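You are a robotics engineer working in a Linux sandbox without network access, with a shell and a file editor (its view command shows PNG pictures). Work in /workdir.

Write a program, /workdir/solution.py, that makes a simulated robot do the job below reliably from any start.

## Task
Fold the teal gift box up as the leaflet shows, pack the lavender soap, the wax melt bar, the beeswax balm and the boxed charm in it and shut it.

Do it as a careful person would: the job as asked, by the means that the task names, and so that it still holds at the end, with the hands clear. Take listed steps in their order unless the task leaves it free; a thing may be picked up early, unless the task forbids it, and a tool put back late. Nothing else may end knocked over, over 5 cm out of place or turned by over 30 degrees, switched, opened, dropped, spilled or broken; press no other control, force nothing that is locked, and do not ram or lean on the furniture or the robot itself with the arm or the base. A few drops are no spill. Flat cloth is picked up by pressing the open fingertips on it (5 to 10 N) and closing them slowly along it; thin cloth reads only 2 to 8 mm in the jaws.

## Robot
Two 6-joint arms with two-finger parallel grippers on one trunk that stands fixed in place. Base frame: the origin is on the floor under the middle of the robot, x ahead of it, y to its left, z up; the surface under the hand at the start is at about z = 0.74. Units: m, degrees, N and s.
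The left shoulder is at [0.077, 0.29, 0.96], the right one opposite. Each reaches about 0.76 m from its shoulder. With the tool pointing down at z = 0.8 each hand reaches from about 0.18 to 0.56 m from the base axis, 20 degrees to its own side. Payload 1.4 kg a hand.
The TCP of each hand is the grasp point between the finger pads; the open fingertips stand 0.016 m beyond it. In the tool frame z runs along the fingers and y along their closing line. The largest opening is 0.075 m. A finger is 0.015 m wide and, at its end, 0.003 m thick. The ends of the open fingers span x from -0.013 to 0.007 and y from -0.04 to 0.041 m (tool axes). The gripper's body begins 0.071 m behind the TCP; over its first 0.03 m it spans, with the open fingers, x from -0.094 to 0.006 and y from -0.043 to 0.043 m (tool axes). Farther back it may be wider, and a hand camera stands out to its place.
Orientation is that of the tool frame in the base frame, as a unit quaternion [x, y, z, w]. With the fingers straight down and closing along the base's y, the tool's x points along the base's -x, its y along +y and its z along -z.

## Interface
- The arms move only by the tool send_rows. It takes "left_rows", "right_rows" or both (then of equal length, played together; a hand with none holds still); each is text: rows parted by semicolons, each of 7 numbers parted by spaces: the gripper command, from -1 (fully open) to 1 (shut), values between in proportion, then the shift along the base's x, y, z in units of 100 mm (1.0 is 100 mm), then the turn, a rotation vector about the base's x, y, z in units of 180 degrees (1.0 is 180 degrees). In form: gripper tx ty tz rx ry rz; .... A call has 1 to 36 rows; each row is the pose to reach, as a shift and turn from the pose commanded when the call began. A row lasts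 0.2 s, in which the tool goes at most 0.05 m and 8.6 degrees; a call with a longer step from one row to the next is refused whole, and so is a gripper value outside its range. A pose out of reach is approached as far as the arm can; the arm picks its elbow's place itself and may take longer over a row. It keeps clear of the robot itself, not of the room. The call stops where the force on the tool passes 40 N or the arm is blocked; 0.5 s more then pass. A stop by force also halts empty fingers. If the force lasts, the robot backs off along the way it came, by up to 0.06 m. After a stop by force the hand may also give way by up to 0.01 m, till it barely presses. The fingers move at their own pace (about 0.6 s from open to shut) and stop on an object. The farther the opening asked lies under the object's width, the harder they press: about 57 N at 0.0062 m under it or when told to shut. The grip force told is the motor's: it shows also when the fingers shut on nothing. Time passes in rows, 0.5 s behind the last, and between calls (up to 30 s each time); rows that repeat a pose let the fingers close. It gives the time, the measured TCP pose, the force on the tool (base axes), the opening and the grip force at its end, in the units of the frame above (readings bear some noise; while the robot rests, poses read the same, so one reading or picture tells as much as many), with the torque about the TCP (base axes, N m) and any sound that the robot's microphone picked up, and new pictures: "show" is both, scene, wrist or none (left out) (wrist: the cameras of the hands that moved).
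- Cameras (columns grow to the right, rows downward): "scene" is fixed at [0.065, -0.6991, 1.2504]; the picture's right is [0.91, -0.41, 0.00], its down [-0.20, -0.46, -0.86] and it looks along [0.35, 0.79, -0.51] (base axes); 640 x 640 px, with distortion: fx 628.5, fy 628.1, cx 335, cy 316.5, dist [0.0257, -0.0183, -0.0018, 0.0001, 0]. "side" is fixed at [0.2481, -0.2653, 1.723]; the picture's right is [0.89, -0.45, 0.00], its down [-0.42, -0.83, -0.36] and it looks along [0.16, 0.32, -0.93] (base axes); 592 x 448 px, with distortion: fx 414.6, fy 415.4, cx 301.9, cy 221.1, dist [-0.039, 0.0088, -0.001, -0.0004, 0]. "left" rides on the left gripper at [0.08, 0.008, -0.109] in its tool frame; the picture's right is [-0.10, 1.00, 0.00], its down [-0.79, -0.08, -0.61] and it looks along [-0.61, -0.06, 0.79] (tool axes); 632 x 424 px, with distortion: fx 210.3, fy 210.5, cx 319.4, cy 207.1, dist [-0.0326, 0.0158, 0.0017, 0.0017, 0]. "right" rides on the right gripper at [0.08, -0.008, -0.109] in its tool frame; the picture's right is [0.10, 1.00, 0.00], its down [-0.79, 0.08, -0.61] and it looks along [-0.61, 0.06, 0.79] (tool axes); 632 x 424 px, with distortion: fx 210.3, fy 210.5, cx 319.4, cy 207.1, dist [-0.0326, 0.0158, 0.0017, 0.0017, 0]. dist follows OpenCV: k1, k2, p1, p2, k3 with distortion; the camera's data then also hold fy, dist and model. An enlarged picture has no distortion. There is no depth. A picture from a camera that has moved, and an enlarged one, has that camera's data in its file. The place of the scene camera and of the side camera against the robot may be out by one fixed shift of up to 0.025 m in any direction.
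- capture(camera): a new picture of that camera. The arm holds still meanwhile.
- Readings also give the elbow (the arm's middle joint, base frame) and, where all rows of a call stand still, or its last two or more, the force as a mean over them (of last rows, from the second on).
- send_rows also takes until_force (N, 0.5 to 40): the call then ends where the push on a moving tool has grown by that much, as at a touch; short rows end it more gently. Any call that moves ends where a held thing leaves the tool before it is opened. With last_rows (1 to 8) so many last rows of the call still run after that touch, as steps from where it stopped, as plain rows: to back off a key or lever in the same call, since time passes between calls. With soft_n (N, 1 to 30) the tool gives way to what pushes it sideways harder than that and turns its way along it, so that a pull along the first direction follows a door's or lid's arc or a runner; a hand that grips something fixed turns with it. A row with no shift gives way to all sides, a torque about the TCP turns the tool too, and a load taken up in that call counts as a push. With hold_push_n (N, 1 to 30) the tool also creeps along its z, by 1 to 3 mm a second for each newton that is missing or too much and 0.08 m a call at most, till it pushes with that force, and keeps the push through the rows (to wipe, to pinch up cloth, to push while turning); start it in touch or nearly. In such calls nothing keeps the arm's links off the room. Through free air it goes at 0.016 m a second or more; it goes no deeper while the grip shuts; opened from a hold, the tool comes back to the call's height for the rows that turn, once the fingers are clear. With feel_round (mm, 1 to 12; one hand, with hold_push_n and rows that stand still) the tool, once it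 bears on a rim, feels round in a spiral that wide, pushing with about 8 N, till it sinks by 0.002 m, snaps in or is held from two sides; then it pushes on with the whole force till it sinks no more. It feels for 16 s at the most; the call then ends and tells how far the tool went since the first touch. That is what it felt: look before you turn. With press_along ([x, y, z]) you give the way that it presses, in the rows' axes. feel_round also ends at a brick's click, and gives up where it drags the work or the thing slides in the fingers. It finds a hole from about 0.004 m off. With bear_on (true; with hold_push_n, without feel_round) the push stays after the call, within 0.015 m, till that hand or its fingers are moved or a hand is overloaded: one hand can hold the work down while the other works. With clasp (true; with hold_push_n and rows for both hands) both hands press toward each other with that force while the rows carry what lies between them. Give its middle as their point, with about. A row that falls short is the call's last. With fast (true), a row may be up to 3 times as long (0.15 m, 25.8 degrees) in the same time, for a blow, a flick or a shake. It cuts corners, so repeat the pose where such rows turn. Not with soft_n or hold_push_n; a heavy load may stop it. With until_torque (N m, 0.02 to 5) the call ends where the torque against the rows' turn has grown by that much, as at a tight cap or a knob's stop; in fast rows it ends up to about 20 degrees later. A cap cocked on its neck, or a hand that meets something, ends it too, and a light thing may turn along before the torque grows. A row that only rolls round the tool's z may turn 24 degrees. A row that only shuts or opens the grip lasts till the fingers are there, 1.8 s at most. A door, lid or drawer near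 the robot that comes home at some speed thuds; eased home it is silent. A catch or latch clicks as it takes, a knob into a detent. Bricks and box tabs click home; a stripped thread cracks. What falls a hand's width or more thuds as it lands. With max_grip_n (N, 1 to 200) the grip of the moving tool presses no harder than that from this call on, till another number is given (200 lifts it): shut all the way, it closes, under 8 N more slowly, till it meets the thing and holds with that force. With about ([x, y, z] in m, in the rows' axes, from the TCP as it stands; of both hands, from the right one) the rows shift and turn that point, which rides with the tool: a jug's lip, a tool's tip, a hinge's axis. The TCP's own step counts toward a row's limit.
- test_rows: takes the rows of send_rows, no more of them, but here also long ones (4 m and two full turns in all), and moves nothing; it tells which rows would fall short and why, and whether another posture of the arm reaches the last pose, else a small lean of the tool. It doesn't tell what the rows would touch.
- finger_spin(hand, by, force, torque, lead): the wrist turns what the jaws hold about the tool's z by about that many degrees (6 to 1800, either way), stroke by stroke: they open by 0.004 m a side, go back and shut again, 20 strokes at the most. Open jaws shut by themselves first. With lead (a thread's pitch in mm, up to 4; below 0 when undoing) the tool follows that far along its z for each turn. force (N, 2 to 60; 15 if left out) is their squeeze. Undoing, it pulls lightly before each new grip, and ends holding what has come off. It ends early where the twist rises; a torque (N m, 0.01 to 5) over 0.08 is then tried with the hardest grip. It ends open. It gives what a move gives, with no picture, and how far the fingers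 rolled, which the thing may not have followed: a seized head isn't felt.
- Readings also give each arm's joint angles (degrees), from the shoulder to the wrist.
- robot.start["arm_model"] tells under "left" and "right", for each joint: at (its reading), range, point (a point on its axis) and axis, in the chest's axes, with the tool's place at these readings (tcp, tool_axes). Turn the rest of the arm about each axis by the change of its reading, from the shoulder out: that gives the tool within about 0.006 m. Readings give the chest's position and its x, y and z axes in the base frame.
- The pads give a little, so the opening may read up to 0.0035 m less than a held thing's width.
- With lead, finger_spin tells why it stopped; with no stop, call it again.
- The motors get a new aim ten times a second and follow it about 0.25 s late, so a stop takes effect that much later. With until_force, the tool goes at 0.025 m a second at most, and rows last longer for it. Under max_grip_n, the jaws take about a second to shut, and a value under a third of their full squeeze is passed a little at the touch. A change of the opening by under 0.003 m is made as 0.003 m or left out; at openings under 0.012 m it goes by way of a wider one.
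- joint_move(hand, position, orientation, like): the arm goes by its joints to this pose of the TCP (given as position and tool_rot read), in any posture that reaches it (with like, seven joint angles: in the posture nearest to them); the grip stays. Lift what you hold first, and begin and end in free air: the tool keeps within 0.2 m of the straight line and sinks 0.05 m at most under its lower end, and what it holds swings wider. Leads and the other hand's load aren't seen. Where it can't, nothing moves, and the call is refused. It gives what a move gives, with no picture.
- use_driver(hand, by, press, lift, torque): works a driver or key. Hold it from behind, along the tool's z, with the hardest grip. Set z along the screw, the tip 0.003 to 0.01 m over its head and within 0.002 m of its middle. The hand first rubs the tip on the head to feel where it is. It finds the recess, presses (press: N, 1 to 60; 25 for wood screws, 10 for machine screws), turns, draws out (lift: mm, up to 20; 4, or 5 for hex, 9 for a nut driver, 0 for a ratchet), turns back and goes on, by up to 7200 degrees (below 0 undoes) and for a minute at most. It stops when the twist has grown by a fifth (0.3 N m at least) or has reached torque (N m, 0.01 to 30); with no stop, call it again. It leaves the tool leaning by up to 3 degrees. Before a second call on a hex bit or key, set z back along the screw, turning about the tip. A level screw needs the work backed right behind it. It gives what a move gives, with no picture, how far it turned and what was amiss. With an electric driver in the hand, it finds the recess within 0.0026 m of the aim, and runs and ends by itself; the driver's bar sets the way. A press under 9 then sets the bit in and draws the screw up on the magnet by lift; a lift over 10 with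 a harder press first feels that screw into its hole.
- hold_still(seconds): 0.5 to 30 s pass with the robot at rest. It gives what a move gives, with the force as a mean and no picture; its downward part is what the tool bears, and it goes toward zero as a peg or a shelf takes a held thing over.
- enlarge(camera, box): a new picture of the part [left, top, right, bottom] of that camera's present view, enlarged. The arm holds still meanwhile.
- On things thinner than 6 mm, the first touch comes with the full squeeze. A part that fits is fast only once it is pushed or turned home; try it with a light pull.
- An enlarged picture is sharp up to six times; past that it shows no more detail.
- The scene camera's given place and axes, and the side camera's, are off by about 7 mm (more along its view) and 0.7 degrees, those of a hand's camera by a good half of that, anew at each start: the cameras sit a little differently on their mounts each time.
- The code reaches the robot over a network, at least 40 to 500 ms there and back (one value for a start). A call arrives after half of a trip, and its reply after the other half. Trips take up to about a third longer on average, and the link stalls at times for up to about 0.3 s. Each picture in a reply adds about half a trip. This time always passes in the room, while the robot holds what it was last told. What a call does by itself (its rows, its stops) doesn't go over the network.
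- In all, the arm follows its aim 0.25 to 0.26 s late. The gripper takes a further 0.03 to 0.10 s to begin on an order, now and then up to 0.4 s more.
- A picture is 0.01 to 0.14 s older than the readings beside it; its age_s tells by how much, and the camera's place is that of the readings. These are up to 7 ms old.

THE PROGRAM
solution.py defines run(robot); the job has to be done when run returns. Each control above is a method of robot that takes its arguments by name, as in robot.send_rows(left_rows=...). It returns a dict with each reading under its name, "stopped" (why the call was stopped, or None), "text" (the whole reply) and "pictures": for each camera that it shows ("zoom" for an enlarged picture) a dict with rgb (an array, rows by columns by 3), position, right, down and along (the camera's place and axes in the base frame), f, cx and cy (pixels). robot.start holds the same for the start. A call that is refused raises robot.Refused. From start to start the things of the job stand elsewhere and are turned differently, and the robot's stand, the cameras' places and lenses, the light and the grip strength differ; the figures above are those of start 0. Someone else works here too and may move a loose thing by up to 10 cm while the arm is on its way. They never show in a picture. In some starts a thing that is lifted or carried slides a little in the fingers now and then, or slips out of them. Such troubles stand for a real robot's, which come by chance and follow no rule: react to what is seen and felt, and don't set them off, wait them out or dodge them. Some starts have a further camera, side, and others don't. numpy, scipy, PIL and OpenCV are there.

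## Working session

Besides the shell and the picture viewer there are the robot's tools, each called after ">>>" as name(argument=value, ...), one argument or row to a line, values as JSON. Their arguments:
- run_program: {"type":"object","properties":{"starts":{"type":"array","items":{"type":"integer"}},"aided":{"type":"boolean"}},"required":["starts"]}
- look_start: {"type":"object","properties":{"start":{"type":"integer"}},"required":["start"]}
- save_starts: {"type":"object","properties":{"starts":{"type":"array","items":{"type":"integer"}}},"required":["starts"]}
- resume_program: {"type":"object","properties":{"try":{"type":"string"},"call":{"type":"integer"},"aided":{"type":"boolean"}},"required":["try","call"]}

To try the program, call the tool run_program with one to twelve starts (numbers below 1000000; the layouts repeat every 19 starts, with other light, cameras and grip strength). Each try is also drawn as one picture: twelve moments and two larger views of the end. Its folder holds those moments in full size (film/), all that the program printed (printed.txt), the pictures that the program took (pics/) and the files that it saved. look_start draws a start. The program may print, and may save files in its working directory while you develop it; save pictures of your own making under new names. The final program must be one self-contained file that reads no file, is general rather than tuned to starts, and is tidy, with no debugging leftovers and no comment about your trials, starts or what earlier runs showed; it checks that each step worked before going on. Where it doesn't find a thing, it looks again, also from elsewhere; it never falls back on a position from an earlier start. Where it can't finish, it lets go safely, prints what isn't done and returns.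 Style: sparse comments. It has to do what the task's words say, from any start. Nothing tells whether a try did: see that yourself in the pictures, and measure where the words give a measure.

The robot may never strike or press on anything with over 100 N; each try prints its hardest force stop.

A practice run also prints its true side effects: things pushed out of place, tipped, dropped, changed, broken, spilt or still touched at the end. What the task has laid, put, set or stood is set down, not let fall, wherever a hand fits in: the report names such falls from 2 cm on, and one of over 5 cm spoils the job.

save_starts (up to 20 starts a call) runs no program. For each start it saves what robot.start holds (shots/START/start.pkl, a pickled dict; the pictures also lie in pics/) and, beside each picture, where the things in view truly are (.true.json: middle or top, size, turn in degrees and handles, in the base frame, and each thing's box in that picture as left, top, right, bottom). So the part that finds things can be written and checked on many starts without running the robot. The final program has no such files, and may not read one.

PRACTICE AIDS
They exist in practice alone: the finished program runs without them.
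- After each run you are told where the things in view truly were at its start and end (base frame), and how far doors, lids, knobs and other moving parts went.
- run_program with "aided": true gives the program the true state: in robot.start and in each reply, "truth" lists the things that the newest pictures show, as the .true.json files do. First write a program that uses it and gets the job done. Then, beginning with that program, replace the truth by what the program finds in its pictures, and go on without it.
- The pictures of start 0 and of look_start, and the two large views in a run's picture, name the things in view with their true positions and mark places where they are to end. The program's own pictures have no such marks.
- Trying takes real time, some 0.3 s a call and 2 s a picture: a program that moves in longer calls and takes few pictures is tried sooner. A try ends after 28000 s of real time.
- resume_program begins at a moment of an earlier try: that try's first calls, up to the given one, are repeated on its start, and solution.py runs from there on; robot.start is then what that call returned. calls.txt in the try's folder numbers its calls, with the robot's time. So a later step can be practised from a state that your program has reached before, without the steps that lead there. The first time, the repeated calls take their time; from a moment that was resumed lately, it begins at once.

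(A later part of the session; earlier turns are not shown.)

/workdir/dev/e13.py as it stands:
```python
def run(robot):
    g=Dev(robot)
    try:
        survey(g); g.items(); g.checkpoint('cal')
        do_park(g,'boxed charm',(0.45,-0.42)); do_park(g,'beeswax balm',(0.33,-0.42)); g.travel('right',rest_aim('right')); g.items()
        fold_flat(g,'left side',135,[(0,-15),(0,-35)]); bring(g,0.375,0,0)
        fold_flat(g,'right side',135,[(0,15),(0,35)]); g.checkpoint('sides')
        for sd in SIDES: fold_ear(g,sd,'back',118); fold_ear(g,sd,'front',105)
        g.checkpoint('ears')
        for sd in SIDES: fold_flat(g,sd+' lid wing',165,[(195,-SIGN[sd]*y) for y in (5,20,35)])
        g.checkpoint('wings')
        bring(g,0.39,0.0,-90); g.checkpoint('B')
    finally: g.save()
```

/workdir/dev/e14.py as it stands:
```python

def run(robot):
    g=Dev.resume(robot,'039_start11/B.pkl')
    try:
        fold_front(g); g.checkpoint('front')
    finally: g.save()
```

```bash
cd /workdir/dev; wc -l p*.py x_dev.py e13.py e14.py; cat bx.sh; cat p1_geom.py p2_arm.py
```

```text
   81 p1_geom.py
  119 p2_arm.py
   32 p3_body.py
   81 p4_box.py
  210 p5_rig.py
  331 p6_see.py
  370 p7_fold.py
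   93 p9_job.py
   60 x_dev.py
   13 e13.py
    6 e14.py
 1396 total
cd /workdir; python3 - "$1" <<'P'
import sys,os
parts=[open('dev/%s.py'%f).read() for f in ('p1_geom','p2_arm','p3_body','p4_box','p5_rig','p6_see','p7_fold','p8_items','p9_job','x_dev',sys.argv[1]) if os.path.exists('dev/%s.py'%f)]
s='\n'.join(parts); compile(s,'s','exec'); open('solution.py','w').write(s)
P
import copy
import heapq
import itertools
from collections import namedtuple

import cv2
import numpy as np
from scipy.spatial.transform import Rotation

SIDES = ('left', 'right')
SIGN = {'left': 1, 'right': -1}
TABLE = 0.74
CARD = 0.0028
MM = 0.001


def turn(vector):
    return cv2.Rodrigues(np.asarray(vector, float))[0]


def turn_vector(R):
    return Rotation.from_matrix(R).as_rotvec()


def frame(p=(0, 0, 0), R=None):
    T = np.eye(4)
    T[:3, 3] = p
    if R is not None:
        T[:3, :3] = R
    return T


def rx(deg):
    return turn([np.radians(deg), 0, 0])


def ry(deg):
    return turn([0, np.radians(deg), 0])


def rz(deg):
    return turn([0, 0, np.radians(deg)])


def about(point, R):
    return frame(point - R @ point, R)


def carry(T, points):
    return np.asarray(points, float) @ T[:3, :3].T + T[:3, 3]


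def invert(T):
    return frame(-T[:3, :3].T @ T[:3, 3], T[:3, :3].T)


def gap(A, B):
    """The shift and turn, in base axes, that lead from pose A to pose B."""
    return np.r_[B[:3, 3] - A[:3, 3], turn_vector(B[:3, :3] @ A[:3, :3].T)]


def nudged(T, step):
    return frame(T[:3, 3] + step[:3], turn(step[3:]) @ T[:3, :3])


def squared(R):
    u, _, vt = np.linalg.svd(R)
    return u @ vt


def unit(v):
    v = np.asarray(v, float)
    return v / (np.linalg.norm(v, axis=-1, keepdims=True) + 1e-12)


def wrap(angle, period=360):
    return (angle + period / 2) % period - period / 2


DOWN = np.diag([-1.0, 1.0, -1.0])


DOWN = np.diag([-1.0, 1.0, -1.0])


def camera_pose(picture):
    return frame(picture['position'], squared(np.stack([picture['right'], picture['down'], picture['along']], 1)))


class Arm:
    """Kinematics of one arm. Its true pose differs from the readings by joint offsets and a shift."""
    FRICTION = np.radians([0.3, 1.15, 0.75, 0.6, 0.6, 0.6])
    STIFFNESS = np.array([80.0, 80.0, 80.0, 10.0, 10.0, 10.0])
    JOINTS = [0, 1, 3, 4, 5, 6]

    def __init__(self, side, start):
        model = start['arm_model'][side]
        chest = np.round(start['chest position'], 3)
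        self.side = side
        self.at = np.radians(model['at'])[self.JOINTS]
        self.limits = np.radians(model['range'])[self.JOINTS]
        self.points = np.array(model['point'])[self.JOINTS] + chest
        self.axes = unit(np.array(model['axis'])[self.JOINTS])
        self.home = frame(np.array(model['tcp']) + chest, squared(np.array(model['tool_axes']).T))
        self.offset, self.local, self.shift = np.zeros(6), np.zeros(6), np.zeros(3)
        self.read(start)
        self.width = self.opening
        self.slacken()
        self.told_mount = invert(self.fk(self.q)) @ camera_pose(start['pictures'][side])
        self.mount = self.told_mount.copy()

    def chain(self, q):
        R, t = np.eye(3), np.zeros(3)
        points, axes = np.empty((6, 3)), np.empty((6, 3))
        for j, (p, a) in enumerate(zip(self.points, self.axes)):
            points[j], axes[j] = R @ p + t, R @ a
            R = R @ turn(a * (q[j] - self.at[j]))
            t = points[j] - R @ p
        return frame(t, R) @ self.home, points, axes

    def fk(self, q):
        return self.chain(q)[0]

    def jacobian(self, q):
        T, points, axes = self.chain(q)
        return T, np.vstack([np.cross(axes, T[:3, 3] - points).T, axes.T])

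    def ik(self, target, q):
        q = q.copy()
        for _ in range(40):
            T, J = self.jacobian(q)
            error = gap(T, target)
            if np.abs(error).max() < 2e-5:
                return q
            step = np.linalg.solve(J.T @ J + 1e-5 * np.eye(6), J.T @ error)
            q += step * min(1.0, 0.4 / np.abs(step).max())
        return None

    def read(self, reply):
        q = np.radians(reply[self.side + '_joint angles'])[self.JOINTS]
        T, J = self.jacobian(q)
        J = J[:3]
        self.q = q + J.T @ np.linalg.solve(J @ J.T + 0.04 * np.eye(3), reply[self.side + '_position'] - T[:3, 3])
        self.opening = reply[self.side + '_opening']
        self.force = np.array(reply[self.side + '_wrist_force'])

    def read_camera(self, picture):
        q = self.ik(camera_pose(picture) @ invert(self.told_mount), self.q)
        self.q = self.q if q is None else q

    def pose(self, q=None):
        return frame(self.shift) @ self.fk((self.q if q is None else q) + self.offset + self.local)

    def solve(self, target, seed):
        """The joint readings at which the tool truly is at the target, or None."""
        slack = self.offset + self.local
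        q = self.ik(frame(-self.shift) @ target, seed + slack)
        return q - slack if q is not None and self.margin(q - slack) > 0 else None

    def margin(self, q):
        """Degrees left to the joint limits, or to the stretch of the elbow at which the readings lose track."""
        bend = q[2] - np.radians(14.5)
        longer = self.shift[:2] @ [np.cos(q[0]), -SIGN[self.side] * np.sin(q[0])] / 0.5186
        true_bend = 2 * np.arccos(np.clip(np.cos(bend / 2) + longer, -1, 1))
        elbow = min(min(bend, true_bend) - np.radians(12), 4 * (np.radians(15) - abs(bend - true_bend)))
        return np.degrees(min((q - self.limits[:, 0]).min(), (self.limits[:, 1] - q).min(), elbow)) - 2

    def seed(self, target):
        reach = heading(target[:3, 3] - self.points[0])
        roll = wrap(heading(-target[:3, 0]) - reach)
        return np.radians([-SIGN[self.side] * reach, 50, 70, 45, 90, SIGN[self.side] * np.clip(roll, -110, 110)])

    def slacken(self):
        self.goal, self.order, self.sent = self.q.copy(), self.q.copy(), self.fk(self.q)
        self.drag, self.push = np.zeros(6), np.zeros(3)
        self.adrift = False

    def aim(self):
        return Aim(self.pose(self.goal), self.width, self.push)

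    def head_for(self, q, opening, force):
        """The joint order that brings the readings to q against friction and the force."""
        self.drag = np.clip(self.drag + (q - self.goal) / np.radians(0.15), -1, 1)
        self.goal, self.width, self.push = q, opening, force
        return self.pushing(q, force) + self.drag * self.FRICTION, opening

    def pushing(self, q, force):
        return q + self.jacobian(q)[1][:3].T @ force / self.STIFFNESS

    def give(self, way):
        """Metres that the tool yields for each newton along this way."""
        return ((way @ self.jacobian(self.q)[1][:3]) ** 2 / self.STIFFNESS).sum()

    def rows(self, steps):
        start, rows = self.sent, []
        for self.order, opening in steps:
            self.sent = self.fk(self.order)
            d = gap(start, self.sent)
            rows.append([np.clip(1 - 2 * opening / OPEN, -1, 1), *d[:3] * 10, *d[3:] / np.pi])
        return ';'.join(' '.join(f'{x:.5f}' for x in row) for row in rows)
```

```bash
cd /workdir/dev; cat p3_body.py p4_box.py p5_rig.py
```

```text
# Balls (x, y, z, radius) that cover a hand and one of its fingers, in tool axes.
SHELL = MM * np.array([
    [-20, 24, -88, 24], [-20, -24, -88, 24], [-66, 24, -88, 24], [-66, -24, -88, 24], [-85, 0, -110, 18],
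    [-44, 0, -120, 33], [-44, 0, -155, 33], [-44, 0, -190, 33], [87, 0, -118, 25], [50, 0, -125, 14],
    [15, 0, -130, 14]])
FINGER = MM * np.array([
    [-2, 2, 9, 7], [-6, 4, -10, 12], [-12, 6, -34, 17], [-8, 9, -60, 16], [-40, 9, -56, 17], [-75, 9, -66, 16]])


def body(arm, q, opening, as_read=False):
    """Balls that cover the forearm and hand; the fingers' come last."""
    T, p, axes = arm.chain(q if as_read else q + arm.offset + arm.local)
    finger = FINGER + [0, opening / 2, 0, 0]
    hand = np.vstack([SHELL, finger, finger * [1, -1, 1, 1]])
    hand[:, :3] = carry(T, hand[:, :3])
    out = unit((p[4] - p[5]) @ axes[4] * axes[4])
    forearm = [[*(p[2] + (p[3] - p[2]) * s), 0.045] for s in (0, 0.25, 0.5, 0.75, 1)]
    balls = np.vstack([forearm, [*(p[4] + 0.022 * out), 0.04], [*(p[3] + 0.04 * out), 0.035], hand])
    return balls if as_read else balls + [*arm.shift, 0]


def apart(a, b):
    return (np.linalg.norm(a[:, None, :3] - b[None, :, :3], axis=2) - a[:, 3:] - b[:, 3]).min(initial=1.0)


def off_trunk(balls):
    return (np.hypot(np.maximum(balls[:, 0] - 0.17, 0), np.maximum(balls[:, 2] - 0.868, 0)) - balls[:, 3]).min()


def off_table(balls):
    return (balls[:, 2] - balls[:, 3]).min() - TABLE

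X, Y, Z = np.eye(3)


def mirrored(outline):
    return [(x, -y) for x, y in outline[::-1]]


def whole(half):
    return half + mirrored(half)


def blank_panels():
    """Name: parent, a point on the crease, outward direction, outline; in mm, x toward the lid, y to the left."""
    panels = {
        'base': (None, (0, 0), X, whole([(76.5, 91.5), (-76.5, 91.5)])),
        'front wall': ('base', (-76.5, 0), -X, whole([(-76.5, 93.5), (-123, 93.5)])),
        'wall top': ('front wall', (-121.6, 0), -X, whole([(-121.6, 89.5), (-128.5, 89.5)])),
        'inner wall': ('wall top', (-128.5, 0), -X,
                       whole([(-128.5, 89), (-173, 86.7), (-173, 68), (-176, 66.5), (-176, 34.5), (-173, 33)])),
        'back wall': ('base', (76.5, 0), X, whole([(123.5, 92.5), (76.5, 92.5)])),
        'lid': ('back wall', (121.5, 0), X, whole([(268, 88.3), (121.5, 88.3)])),
        'lid flap': ('lid', (264.5, 0), X, whole([(305, 71), (264.5, 83.5)]))}
    paired = {
        'side': ('base', (0, 91.5), Y, [(74.5, 91.5), (74.5, 137.3), (-74.5, 137.3), (-74.5, 91.5)]),
        'front ear': ('side', (-73.2, 91.5), -X,
                      [(-73.2, 95.5), (-73.2, 135.5), (-112.5, 135.5), (-133, 125.5), (-133, 95.5)]),
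        'back ear': ('side', (73.2, 91.5), X, [(127, 95.5), (127, 125.5), (107, 135.5), (73.2, 135.5), (73.2, 95.5)]),
        'lid wing': ('lid', (195, 87), Y, [(260.5, 87), (247, 125), (171, 125), (155.5, 117), (143, 108.5),
                                           (135.5, 101), (131, 94), (130, 87)])}
    for side, sign in SIGN.items():
        for name, (parent, (x, y), out, outline) in paired.items():
            panels[f'{side} {name}'] = (f'{side} side' if parent == 'side' else parent, (x, y * sign),
                                        out * [1, sign, 1], outline if sign > 0 else mirrored(outline))
    return panels


class Panel:
    def __init__(self, parent, crease, out, outline):
        self.parent, self.out, self.axis = parent, out, np.cross(out, Z)
        self.crease = np.r_[MM * np.array(crease), CARD / 2]
        self.outline = np.c_[MM * np.array(outline), np.full(len(outline), CARD / 2)]
        self.length = ((self.outline - self.crease) @ out).max()
        self.rim = np.vstack([np.linspace(a, b, 2 + int(np.linalg.norm(b - a) / 0.012))[1:]
                              for a, b in zip(self.outline, np.roll(self.outline, -1, 0))])
        self.stencil = np.zeros((640, 1280), np.uint8)
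        cv2.fillPoly(self.stencil, [np.int32(np.round(2 * np.array(outline) + [640, 320]))], 1)

    def covers(self, points):
        cells = np.clip(np.round(points[:, :2] * 2000 + [640, 320]), 0, [1279, 639]).astype(int)
        return self.stencil[cells[:, 1], cells[:, 0]] > 0


SLOTS = [[(-68.5, y0), (-68.5, y1), (-64, y1), (-64, y0)] for y0, y1 in ((33, 68), (-68, -33))]
PANELS = {name: Panel(*spec) for name, spec in blank_panels().items()}


class Box:
    def __init__(self, pose, angles=None):
        self.pose = pose
        self.angles = dict.fromkeys(PANELS, 0.0) | (angles or {})

    def bent(self, angles):
        return Box(self.pose, self.angles | angles)

    def frames(self):
        frames = {None: self.pose}
        for name, panel in PANELS.items():
            frames[name] = frames[panel.parent] @ about(panel.crease, turn(panel.axis * np.radians(self.angles[name])))
        return frames

    def balls(self, without=()):
        frames = self.frames()
        points = np.vstack([carry(frames[name], panel.rim) for name, panel in PANELS.items() if name not in without])
        return np.c_[points, np.full(len(points), CARD / 2)]

    def at(self, x, y, z=0):
        return carry(self.pose, MM * np.array([x, y, z]))

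    def way(self, direction):
        return self.pose[:3, :3] @ direction

OPEN = 0.075
Aim = namedtuple('Aim', 'pose opening force')


class Trouble(Exception):
    pass


def other(hand):
    return SIDES[hand == 'left']


def heading(v):
    return np.degrees(np.arctan2(v[1], v[0]))


def attitude(yaw, lean=(0, 0, 0)):
    """Fingers down with their wide edge toward yaw; then the hand leans over by the vector lean (degrees)."""
    return turn(np.radians(np.cross(Z, lean))) @ rz(yaw) @ DOWN


def fingertip(R, opening, finger):
    """The lowest point of a rounded fingertip, in tool axes."""
    down = unit([-R[2, 0], 0, max(-R[2, 2], 0.2)])
    return np.array([0.0005 + 0.003 * np.clip(down[0] / 0.14, -1, 1), finger * (opening / 2 + 0.0005), 0.0135]) \
        + 0.0025 * down


def tip_at(point, R, opening=0.0, finger=0, force=(0, 0, 0)):
    return Aim(frame(point - R @ fingertip(R, opening, finger), R), opening, np.array(force, float))


def tip_of(aim, finger=0):
    return carry(aim.pose, fingertip(aim.pose[:3, :3], aim.opening, finger))


def tool_at(pose, opening=OPEN, force=(0, 0, 0)):
    return Aim(pose, opening, np.array(force, float))


class Rig:
    """Moves the two arms, with feed-forward for their friction and for the push that is asked for."""

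    def __init__(self, robot):
        self.robot = robot
        self.arms = {hand: Arm(hand, robot.start) for hand in SIDES}
        self.box = None
        self.clutter = {}

    def call(self, name, **arguments):
        reply = getattr(self.robot, name)(**arguments)
        if 'left_position' in reply:
            for arm in self.arms.values():
                arm.read(reply)
        return reply

    def send(self, steps, **options):
        """Plays, for each hand, a list of (joint order, opening)."""
        rows = {hand: [] for hand in steps}
        last = {hand: self.arms[hand].order for hand in steps}
        for step in zip(*steps.values()):
            gaps = [gap(self.arms[hand].fk(last[hand]), self.arms[hand].fk(q)) for hand, (q, _) in zip(steps, step)]
            parts = 1 + int(max(max(np.linalg.norm(d[:3]) / 0.045, np.linalg.norm(d[3:]) / 0.14) for d in gaps))
            for hand, (q, opening) in zip(steps, step):
                rows[hand] += [(between, opening) for between in np.linspace(last[hand], q, parts + 1)[1:]]
                last[hand] = q
        for first in range(0, len(next(iter(rows.values()))), 36):
            texts = {hand + '_rows': self.arms[hand].rows(rows[hand][first:first + 36]) for hand in rows}
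            reply = self.call('send_rows', **texts, **options)
            if reply['stopped']:
                for arm in self.arms.values():
                    arm.slacken()
                raise Trouble(reply['stopped'])
            for hand in rows:
                self.arms[hand].adrift |= f'{hand} hand out of reach' in reply['text']
            if any(self.arms[hand].adrift for hand in rows):
                raise Trouble('a hand fell short')

    def resync(self, hand):
        """Rows are relative, so after one that fell short the command is set afresh."""
        arm = self.arms[hand]
        like = np.insert(np.degrees(arm.order), 2, 0.0)
        self.call('joint_move', hand=hand, position=arm.sent[:3, 3].tolist(),
                  orientation=Rotation.from_matrix(arm.sent[:3, :3]).as_quat().tolist(), like=like.tolist())
        arm.adrift = False

    def move(self, paths, step=0.03, hold=0):
        """Takes each hand in straight lines through its aims."""
        last = {hand: self.arms[hand].aim() for hand in paths}
        fine = {hand: [] for hand in paths}
        for aims in zip(*paths.values()):
            gaps = [gap(last[hand].pose, aim.pose) for hand, aim in zip(paths, aims)]
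            parts = max(max(np.linalg.norm(d[:3]) / step, np.linalg.norm(d[3:]) / 0.1,
                            np.linalg.norm(aim.force - last[hand].force) / 3 - 0.99, 0.1)
                        for hand, d, aim in zip(paths, gaps, aims))
            for hand, d, aim in zip(paths, gaps, aims):
                a, last[hand] = last[hand], aim
                fine[hand] += [Aim(nudged(a.pose, d * s), a.opening + s * (aim.opening - a.opening),
                                   a.force + s * (aim.force - a.force))
                               for s in np.linspace(0, 1, 1 + int(np.ceil(parts)))[1:]]
        joints = {hand: self.joints(hand, fine[hand], self.arms[hand].goal) for hand in paths}
        if None in joints.values():
            raise Trouble('a hand cannot reach there')
        steps = {hand: [self.arms[hand].head_for(q, aim.opening, aim.force) for q, aim in zip(joints[hand], fine[hand])]
                 for hand in paths}
        self.send({hand: rows + rows[-1:] * hold for hand, rows in steps.items()})

    def settle(self, hand, tries=2):
        """Trims away what friction leaves between the goal and the readings."""
        arm = self.arms[hand]
        for _ in range(tries):
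            error = gap(arm.fk(arm.q), arm.fk(arm.goal))
            if np.linalg.norm(error[:3]) < 0.0008 and np.linalg.norm(error[3:]) < 0.02:
                return
            way = np.clip((arm.goal - arm.q) / np.radians(0.12), -1, 1)
            over = np.clip((arm.order - arm.q) * way, 0.8 * arm.FRICTION, 1.8 * arm.FRICTION)
            order = np.where(np.abs(way) < 1, arm.order + (arm.goal - arm.q) / 2, arm.goal + way * over)
            arm.drag = np.clip((order - arm.goal) / arm.FRICTION, -1, 1)
            self.send({hand: [(order, arm.width)] * 3})

    def grip(self, hand, opening, squeeze=None):
        arm = self.arms[hand]
        arm.width = opening
        self.send({hand: [(arm.order, opening)]}, **({'max_grip_n': squeeze} if squeeze else {}))

    def rise(self, hand, height):
        """Eases off where the hand is, then lifts it."""
        arm = self.arms[hand]
        here = arm.pose()
        for back in (0, 0.5, 1):
            above = frame(height * (Z + back * unit((arm.points[0] - here[:3, 3]) * [1, 1, 0]))) @ here
            if self.joints(hand, [tool_at(above)], arm.q):
                break
        self.move({hand: [tool_at(pose, arm.width) for pose in (here, above)]}, hold=2)

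    def tip(self, hand, finger=0):
        return tip_of(tool_at(self.arms[hand].pose(), self.arms[hand].opening), finger)

    def obstacles(self, box=None):
        box = box or self.box
        return np.vstack([np.empty((0, 4)), *self.clutter.values()] + ([box.balls()] if box else []))

    def room(self, hand, q, opening, obstacles):
        balls, as_read = (body(self.arms[hand], q, opening, k) for k in (False, True))
        return min(off_trunk(balls), off_trunk(as_read), off_table(balls), apart(balls, obstacles))

    def joints(self, hand, aims, q=None):
        """Joint readings along these aims, or None if one is out of reach."""
        arm, found = self.arms[hand], []
        for aim in aims:
            q = arm.solve(aim.pose, arm.seed(aim.pose) if q is None else q)
            if q is None:
                return None
            found.append(q)
        return found

    def travel(self, hand, aim, hold=0):
        """Goes to the aim through free air, round the box and the other arm."""
        arm, partner = self.arms[hand], self.arms[other(hand)]
        arm.local = np.zeros(6)
        ends = self.joints(hand, [aim])
        if ends is None:
            raise Trouble(f'the {hand} hand cannot reach there')
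        if arm.adrift:
            self.resync(hand)
        start, end = arm.goal, ends[0]
        obstacles = np.vstack([self.obstacles()] + [body(partner, partner.q, partner.opening),
                                                    body(partner, partner.order, partner.opening, True)])
        opening = max(arm.opening, aim.opening)
        need = min(0.025, *(self.room(hand, q, opening, obstacles) - 0.002 for q in (start, end)))

        def free(a, b):
            between = np.linspace(a, b, 3 + int(np.abs(b - a).max() / 0.06))[1:-1]
            return all(self.room(hand, q, opening, obstacles) > need for q in between)

        def lifted(q, shift):
            pose = arm.pose(q)
            return arm.solve(frame(pose[:3, 3] + shift, pose[:3, :3]), q)

        out = Y * SIGN[hand]
        shifts = [0.04 * Z, 0.09 * Z, 0.06 * (Z + out), 0.1 * Z + 0.14 * out, 0.14 * Z - 0.05 * X, 0.05 * (Z + X)]
        stops = [q for q in (lifted(q, shift) for q in (start, end) for shift in shifts) if q is not None]
        stops += self.joints(hand, [rest_aim(hand)])
        route = shortest([start, end] + stops, free)
        if route is None:
            raise Trouble(f'the {hand} hand finds no way')
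        rows = [arm.head_for(q, aim.opening, np.zeros(3)) for a, b in zip(route, route[1:])
                for q in np.linspace(a, b, 2 + int(np.abs(b - a).max() / 0.13))[1:]]
        self.send({hand: rows + rows[-1:] * hold})


def rest_aim(hand):
    return tool_at(frame([0.33, 0.3 * SIGN[hand], 0.93], DOWN))


def shortest(stops, free):
    """The shortest chain of free joint moves from stops[0] to stops[1]."""
    queue, done = [(0.0, [0])], set()
    while queue:
        cost, chain = heapq.heappop(queue)
        here = chain[-1]
        if here in done or len(chain) > 1 and not free(stops[chain[-2]], stops[here]):
            continue
        if here == 1:
            return [stops[k] for k in chain]
        done.add(here)
        for k in set(range(len(stops))) - done:
            heapq.heappush(queue, (cost + np.abs(stops[k] - stops[here]).max() + 0.05, chain + [k]))
    return None
```

```bash
cd /workdir/dev; cat p6_see.py
```

```text
class View:
    """A picture and the pose of its camera (x right, y down, z along)."""

    def __init__(self, picture, pose, blockers=()):
        self.pose = pose
        self.focal = np.array([picture['f'], picture.get('fy', picture['f'])])
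        self.centre = np.array([picture['cx'], picture['cy']])
        self.dist = picture.get('dist', np.zeros(5))
        self.rgb = np.float32(picture['rgb'])
        self.blockers = np.reshape(blockers, (-1, 4))
        red, green, _ = cv2.split(self.rgb)
        self.teal = (green - red) / (green + red + 16)

    def project(self, points):
        local = carry(invert(self.pose), points)
        xy = local[..., :2] / np.maximum(local[..., 2:], 1e-3)
        r2 = np.minimum((xy ** 2).sum(-1, keepdims=True), 6)
        k1, k2, p1, p2 = self.dist[:4]
        return self.centre + self.focal * (xy * (1 + k1 * r2 + k2 * r2 ** 2 + 2 * xy @ [[p2], [p1]]) + r2 * [p2, p1])

    def sample(self, image, pixels, extend=True):
        border = cv2.BORDER_REPLICATE if extend else cv2.BORDER_CONSTANT
        return cv2.remap(image, np.float32(pixels), None, cv2.INTER_LINEAR, borderMode=border)

    def verdicts(self):
        """Per pixel: 1 for card, -1 for anything else that is light, 0 for the dark of the arms."""
        teal = cv2.GaussianBlur(self.teal, (0, 0), 1.5) > 0.16
        return cv2.GaussianBlur(np.float32(np.where(teal, 1, -1.0 * (self.rgb.max(-1) > 70))), (0, 0), 2)

    def shows(self, points):
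        """Whether these points lie in the picture, with no arm before them."""
        pixels = self.project(points)
        seen = ((pixels > 3) & (pixels < np.array(self.teal.shape[::-1]) - 4)).all(-1)
        rays, balls = points - self.pose[:3, 3], self.blockers[:, :3] - self.pose[:3, 3]
        along = np.clip(unit(rays) @ balls.T, 0, np.linalg.norm(rays, axis=-1, keepdims=True))
        miss = (balls ** 2).sum(1) - 2 * along * (unit(rays) @ balls.T) + along ** 2
        return seen & (miss > self.blockers[:, 3] ** 2).all(-1)


def panel_edges():
    """Points along all outlines: panel number, place, outward direction, and whether the card is cut there."""
    found = []
    for number, panel in enumerate(PANELS.values()):
        corners = panel.outline
        for a, b in zip(corners, np.roll(corners, -1, 0)):
            out = np.cross(unit(b - a), Z) * np.sign(cv2.contourArea(np.float32(corners[:, :2]), True))
            count = int(np.linalg.norm(b - a) / 0.005)
            found += [[number, *(a + (b - a) * (k + 0.5) / count), *out] for k in range(count)]
    found = np.array(found)
    beyond = found[:, 1:4] + 0.001 * found[:, 4:]
    return found[:, 0].astype(int), found[:, 1:4], found[:, 4:], ~np.any([p.covers(beyond) for p in PANELS.values()], 0)


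OWNER, EDGE, OUTWARD, CUT = panel_edges()
NAMES = list(PANELS)


def hinges_of(name):
    return [] if name == 'base' else [name] + hinges_of(PANELS[name].parent)


MOVES = np.array([[hinge in hinges_of(name) for hinge in NAMES] for name in NAMES])


def card_depth(frames, eye, points):
    """How far along each ray, as a share of the way to its point, the nearest card lies."""
    nearest = np.full(len(points), np.inf)
    for name, panel in PANELS.items():
        back = invert(frames[name])
        start, rays = carry(back, eye), (points - eye) @ back[:3, :3].T
        share = (CARD / 2 - start[2]) / (rays[:, 2] + 1e-12)
        hit = (share > 0) & panel.covers(start + share[:, None] * rays)
        nearest[hit] = np.minimum(nearest[hit], share[hit])
    return nearest


Marks = namedtuple('Marks', 'owner point across pixel normal stripe cut')


def expected_marks(view, box):
    """Edges that the view should show: steps from teal to other things, and pale cut edges between teal faces."""
    frames, eye = box.frames(), view.pose[:3, 3]
    poses = np.array([frames[name] for name in NAMES])[OWNER]
    points = np.einsum('nij,nj->ni', poses[:, :3, :3], EDGE) + poses[:, :3, 3]
    keep = np.flatnonzero(view.shows(points))
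    points, faces = points[keep], poses[keep, :3, 2]
    outward = np.einsum('nij,nj->ni', poses[keep, :3, :3], OUTWARD[keep])
    rays = points - eye
    across = unit(np.cross(rays, np.cross(faces, outward)))
    across *= np.sign((across * outward).sum(1, keepdims=True))
    near_face = -CARD / 2 * np.sign((faces * rays).sum(1)) * (faces * across).sum(1)
    pixel = view.project(points)
    normal = (view.project(points + MM * across) - pixel) / MM
    along = unit(view.project(points + MM * np.cross(faces, outward)) - pixel)
    normal -= along * (normal * along).sum(1, keepdims=True)
    scale = np.linalg.norm(normal, axis=1) + 1e-9
    probes = [points + across * offset[:, None] for offset in
              (0 * scale, np.abs(near_face) + 2.5 / scale, near_face - 2.5 / scale)]
    here, outside, inside = card_depth(frames, eye, np.vstack(probes)).reshape(3, -1)
    hidden = 1 - 0.006 / np.linalg.norm(rays, axis=1)
    width = -2 * near_face * scale
    stripe = np.isfinite(outside)
    good = (np.minimum(here, outside) > hidden) & np.isfinite(inside) & (~stripe | CUT[keep] & (width > 1.6))
    points += across * np.where(stripe | ~CUT[keep], 0, near_face)[:, None]
    marks = OWNER[keep], points, across / scale[:, None], view.project(points), unit(normal), stripe * width, CUT[keep]
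    return Marks(*(field[good] for field in marks))


def responses(view, marks, reach):
    """How well each mark fits at each half-pixel offset along its normal."""
    pad = 8
    offsets = np.arange(-2 * (reach + pad), 2 * (reach + pad) + 1) / 2
    lines = marks.pixel[:, None] + offsets[:, None] * marks.normal[:, None]
    along = marks.normal[:, None, ::-1] * [1, -1]
    teal = np.mean([view.sample(view.teal, lines + k * along) for k in (-1.5, 0, 1.5)], 0)
    teal = np.clip(teal / max(0.08, 0.6 * np.percentile(teal, 80)), 0, 1)
    columns = np.arange(2 * pad, len(offsets) - 2 * pad)
    span = np.minimum(np.round(marks.stripe + 3), 2 * pad).astype(int)[:, None]
    before, after = (np.take_along_axis(teal, columns + k * span, 1) for k in (-1, 1))
    middle = (teal[:, columns - 1] + teal[:, columns] + teal[:, columns + 1]) / 3
    step = (before + teal[:, columns - 1] - after - teal[:, columns + 1]) / 2
    return offsets[columns], np.where(marks.stripe[:, None] > 0, np.minimum(before, after) - middle, step)


def support(view, box, reach=2):
    """The number of marks that the picture bears out, and the number expected."""
    marks = expected_marks(view, box)
    if not len(marks.owner):
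        return 0.0, 0
    return np.clip(responses(view, marks, reach)[1].max(1) / 0.5, 0, 1).sum(), len(marks.owner)


def merit(view, box):
    found, expected = support(view, box)
    return found - 0.45 * expected


ARM_SPREAD = np.r_[np.radians([0.8, 0.8, 0.8, 3, 3, 3]), 0.004, 0.004, 0.004]
POSTURE_SPREAD = np.radians([0.1, 0.1, 0.12, 0.3, 0.3, 0.3])
PLACE, KEPT, ANGLES, POSTURE = slice(0, 3), slice(0, 21), slice(21, 36), slice(36, 42)
ARM_ERRORS = {'left': slice(3, 12), 'right': slice(12, 21)}


class Fit:
    """One step of a Kalman filter over the box's place and the arms' errors, with the folds' angles fitted alongside."""

    def __init__(self, view, arm, box, covariance, doubt):
        self.view, self.arm, self.prior, self.doubt = copy.copy(view), arm, box, doubt
        loose = [doubt.get(name, 4 if box.angles[name] else 0.5) for name in NAMES]
        self.covariance = np.diag(np.r_[np.zeros(KEPT.stop), np.radians(loose), POSTURE_SPREAD] ** 2)
        self.covariance[KEPT, KEPT] = covariance
        self.state = np.zeros(POSTURE.stop)
        self.update()

    def update(self):
        arm, state = self.arm, self.state
        errors = state[ARM_ERRORS[arm.side]]
        tool, self.jacobian = arm.jacobian(arm.q + arm.offset + errors[:6] + state[POSTURE])
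        self.tool = frame(arm.shift + errors[6:]) @ tool
        self.view.pose = self.tool @ arm.mount
        changes = dict(zip(NAMES, np.degrees(state[ANGLES])))
        self.box = Box(nudged(self.prior.pose, np.r_[state[:2], 0, 0, 0, state[2]]),
                       {name: angle + changes[name] * (name in self.doubt or angle != 0)
                        for name, angle in self.prior.angles.items()})

    def slopes(self, marks):
        """Pixels by which each mark moves with each part of the state."""
        frames = self.box.frames()
        creases = np.array([carry(frames[name], panel.crease) for name, panel in PANELS.items()])
        axes = np.array([frames[name][:3, :3] @ panel.axis for name, panel in PANELS.items()])
        pull = marks.across / (marks.across ** 2).sum(1, keepdims=True)
        joints = -np.c_[pull, np.cross(marks.point - self.tool[:3, 3], pull)] @ self.jacobian
        J = np.zeros((len(pull), POSTURE.stop))
        J[:, PLACE] = np.c_[pull[:, :2], np.cross(marks.point - self.box.pose[:3, 3], pull)[:, 2]]
        J[:, ANGLES] = MOVES[marks.owner] * (np.cross(marks.point[:, None] - creases, pull[:, None]) * axes).sum(2)
        J[:, ARM_ERRORS[self.arm.side]] = np.c_[joints, -pull]
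        J[:, POSTURE] = joints
        return J

    def improve(self, reaches):
        precision = self.precision = np.linalg.inv(self.covariance)
        for reach in reaches:
            marks = expected_marks(self.view, self.box)
            if not len(marks.owner):
                return
            offsets, fits = responses(self.view, marks, reach)
            peak = (fits * np.exp(-(offsets / reach) ** 2)).argmax(1)
            near = np.maximum(fits - 0.15, 0) ** 2 * (np.abs(offsets - offsets[peak, None]) <= 1.5) + 1e-9
            miss = near @ offsets / near.sum(1)
            weight = (fits[np.arange(len(peak)), peak] > 0.3) * np.where(marks.cut, 1, 0.25) / (0.5 + reach / 3) ** 2
            J, step = self.slopes(marks), np.zeros(POSTURE.stop)
            for _ in range(5):
                w = weight / (1 + ((miss - J @ step) / (reach / 4)) ** 2)
                self.precision = J.T @ (J * w[:, None]) + precision
                step = np.linalg.solve(self.precision, J.T @ (w * miss) - precision @ self.state)
            self.state += step
            self.update()

    @property
    def merit(self):
        return merit(self.view, self.box)

    def try_angles(self, name, angles):
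        now = self.box.angles[name]
        angle = max(angles, key=lambda a: merit(self.view, self.box.bent({name: a})) - 0.01 * abs(a - now))
        self.prior = self.prior.bent({name: angle})
        self.state[ANGLES.start + NAMES.index(name)] = 0
        self.update()

    def trusted(self):
        found, expected = support(self.view, self.box)
        return found > 30 and found > 0.7 * expected

    def spread(self, name):
        k = ANGLES.start + NAMES.index(name)
        return np.degrees(np.sqrt(np.linalg.inv(self.precision)[k, k]))


def locate(views, box, span, swing):
    """Searches for the place at which the box's outline best matches the teal in the views."""
    frames, back = box.frames(), invert(box.pose)
    poses = np.array([frames[name] for name in NAMES])[OWNER[::4]]
    inner, outer = (np.einsum('nij,nj->ni', poses[:, :3, :3], EDGE[::4] + k * OUTWARD[::4]) + poses[:, :3, 3]
                    for k in (-0.01, 0.014))
    probes = []
    for view in views:
        beyond = outer[np.isinf(card_depth(frames, view.pose[:3, 3], outer))]
        votes = np.r_[np.full(len(inner), len(beyond) / len(inner)), -np.ones(len(beyond))]
        probes.append((view, view.verdicts(), carry(back, np.vstack([inner, beyond])), votes))
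    pose = box.pose
    for reach, step, sweep, angle_step in ((span, 0.016, swing, 8), (0.016, 0.004, 8, 2)):
        steps = np.arange(-reach, reach + MM, step)
        shifts = np.array([(x, y, 0) for x in steps for y in steps])
        found = []
        for angle in np.arange(-sweep, sweep + 1, angle_step):
            turned = frame(pose[:3, 3], rz(angle) @ pose[:3, :3])
            scores = sum(view.sample(verdicts, view.project(carry(turned, points) + shifts[:, None]), False) @ votes
                         for view, verdicts, points, votes in probes)
            found.append((scores.max(), frame(shifts[scores.argmax()]) @ turned))
        pose = max(found, key=lambda entry: entry[0])[1]
    return Box(pose, box.angles)


class Watcher(Rig):
    """A rig that follows the box with its hand cameras."""

    def __init__(self, robot):
        super().__init__(robot)
        self.covariance = np.diag(np.r_[0.03, 0.03, 0.15, ARM_SPREAD, ARM_SPREAD] ** 2)
        # The shift makes up for what the joint offsets do to the fingertips in the middle of the table.
        for hand, arm in self.arms.items():
            mixing, part = np.eye(9), ARM_ERRORS[hand]
            middle = self.joints(hand, [tool_at(frame([0.38, 0.1 * SIGN[hand], 0.8], DOWN))])[0]
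            mixing[6:, :6] = -arm.jacobian(middle)[1][:3]
            self.covariance[part, part] = mixing @ self.covariance[part, part] @ mixing.T

    def view(self, hand):
        picture = self.call('capture', camera=hand)['pictures'][hand]
        self.arms[hand].read_camera(picture)
        pose = self.arms[hand].pose() @ self.arms[hand].mount
        balls = np.vstack([body(arm, arm.q, arm.opening) for arm in self.arms.values()])
        return View(picture, pose, balls[np.linalg.norm(balls[:, :3] - pose[:3, 3], axis=1) > balls[:, 3] + 0.03])

    def disturb(self, distance):
        self.covariance[PLACE, PLACE] += np.diag([distance, distance, 6 * distance]) ** 2

    def fitted(self, hand, view, box, unsure, afresh):
        covariance = self.covariance.copy()
        covariance[PLACE, PLACE] += afresh * np.diag([0.03, 0.03, 0.15]) ** 2
        fit = Fit(view, self.arms[hand], box, covariance, dict.fromkeys(unsure, 8))
        fit.improve((32, 24, 16, 10, 6, 4))
        for name, angles in unsure.items():
            fit.try_angles(name, angles)
        fit.improve((6, 4, 3, 3))
        return fit

    def look(self, hand, unsure=None, view=None):
        """Updates the box from this hand's camera; unsure gives the angles to be tried for some folds."""
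        unsure, view = unsure or {}, view or self.view(hand)
        fit = self.fitted(hand, view, self.box, unsure, False)
        if not fit.trusted():
            fit = self.fitted(hand, view, locate([view], self.box, 0.12, 32), unsure, True)
        if not fit.trusted():
            raise Trouble('the box is not seen where it should be')
        self.accept(fit)
        return fit

    def find_blank(self):
        views = [self.view(hand) for hand in SIDES]
        guesses = [locate(views, Box(frame([0.42, 0, TABLE], rz(yaw))), 0.2, 48) for yaw in range(0, 360, 90)]
        fits = [[self.fitted(hand, view, guess, {}, True) for hand, view in zip(SIDES, views)] for guess in guesses]
        fit = max(max(fits, key=lambda pair: sum(fit.merit for fit in pair)), key=lambda fit: fit.merit)
        if not fit.trusted():
            raise Trouble('the flat box is not seen')
        self.accept(fit)

    def accept(self, fit):
        self.box, self.covariance = fit.box, np.linalg.inv(fit.precision)[KEPT, KEPT]
        for hand, arm in self.arms.items():
            errors = fit.state[ARM_ERRORS[hand]]
            arm.offset, arm.shift = arm.offset + errors[:6], arm.shift + errors[6:]
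        fit.arm.local = fit.state[POSTURE]

    def find_fingertips(self, hand):
        """Trims the camera's place on the hand by where it shows the two fingertips."""
        arm = self.arms[hand]
        view = View(self.call('enlarge', camera=hand, box=[225, 145, 415, 272])['pictures']['zoom'], arm.mount)
        bright = cv2.GaussianBlur(view.rgb.max(-1), (0, 0), 0.8)
        r, rows, misses = int(view.focal[0] * 0.075), [], []
        for finger in (-1, 1):
            point = np.array([0.0055, finger * (arm.opening / 2 + 0.003), 0.016])
            pixel = view.project(point)
            slopes = (view.project(point + 1e-4 * np.eye(3)) - pixel).T / 1e-4
            corner = np.maximum(pixel.astype(int) - r, 0)
            patch = bright[corner[1]:int(pixel[1] + 1.5 * r), corner[0]:int(pixel[0] + r)]
            dark, light = np.percentile(patch[-r // 3:], 5), np.median(patch[:r // 3])
            _, labels, stats, _ = cv2.connectedComponentsWithStats(np.uint8(patch < dark + 0.55 * (light - dark)))
            if light < dark + 25 or len(stats) < 2:
                return False
            spots, up = np.argwhere(labels == 1 + stats[1:, 4].argmax())[:, ::-1] + corner, unit(slopes[:, 0])
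            heights = spots @ up
            apex = spots[heights > heights.max() - view.focal[0] * 0.004].mean(0)
            rows.append(-slopes)
            misses.append(apex + up * (heights.max() + 0.3 - apex @ up) - pixel)
        J, miss = np.vstack(rows), np.concatenate(misses)
        shift = np.linalg.lstsq(J, miss, rcond=None)[0]
        if np.linalg.norm(shift) > 0.014 or np.abs(miss - J @ shift).max() > view.focal[0] * 0.005:
            return False
        arm.mount = frame(shift) @ arm.mount
        return True
```

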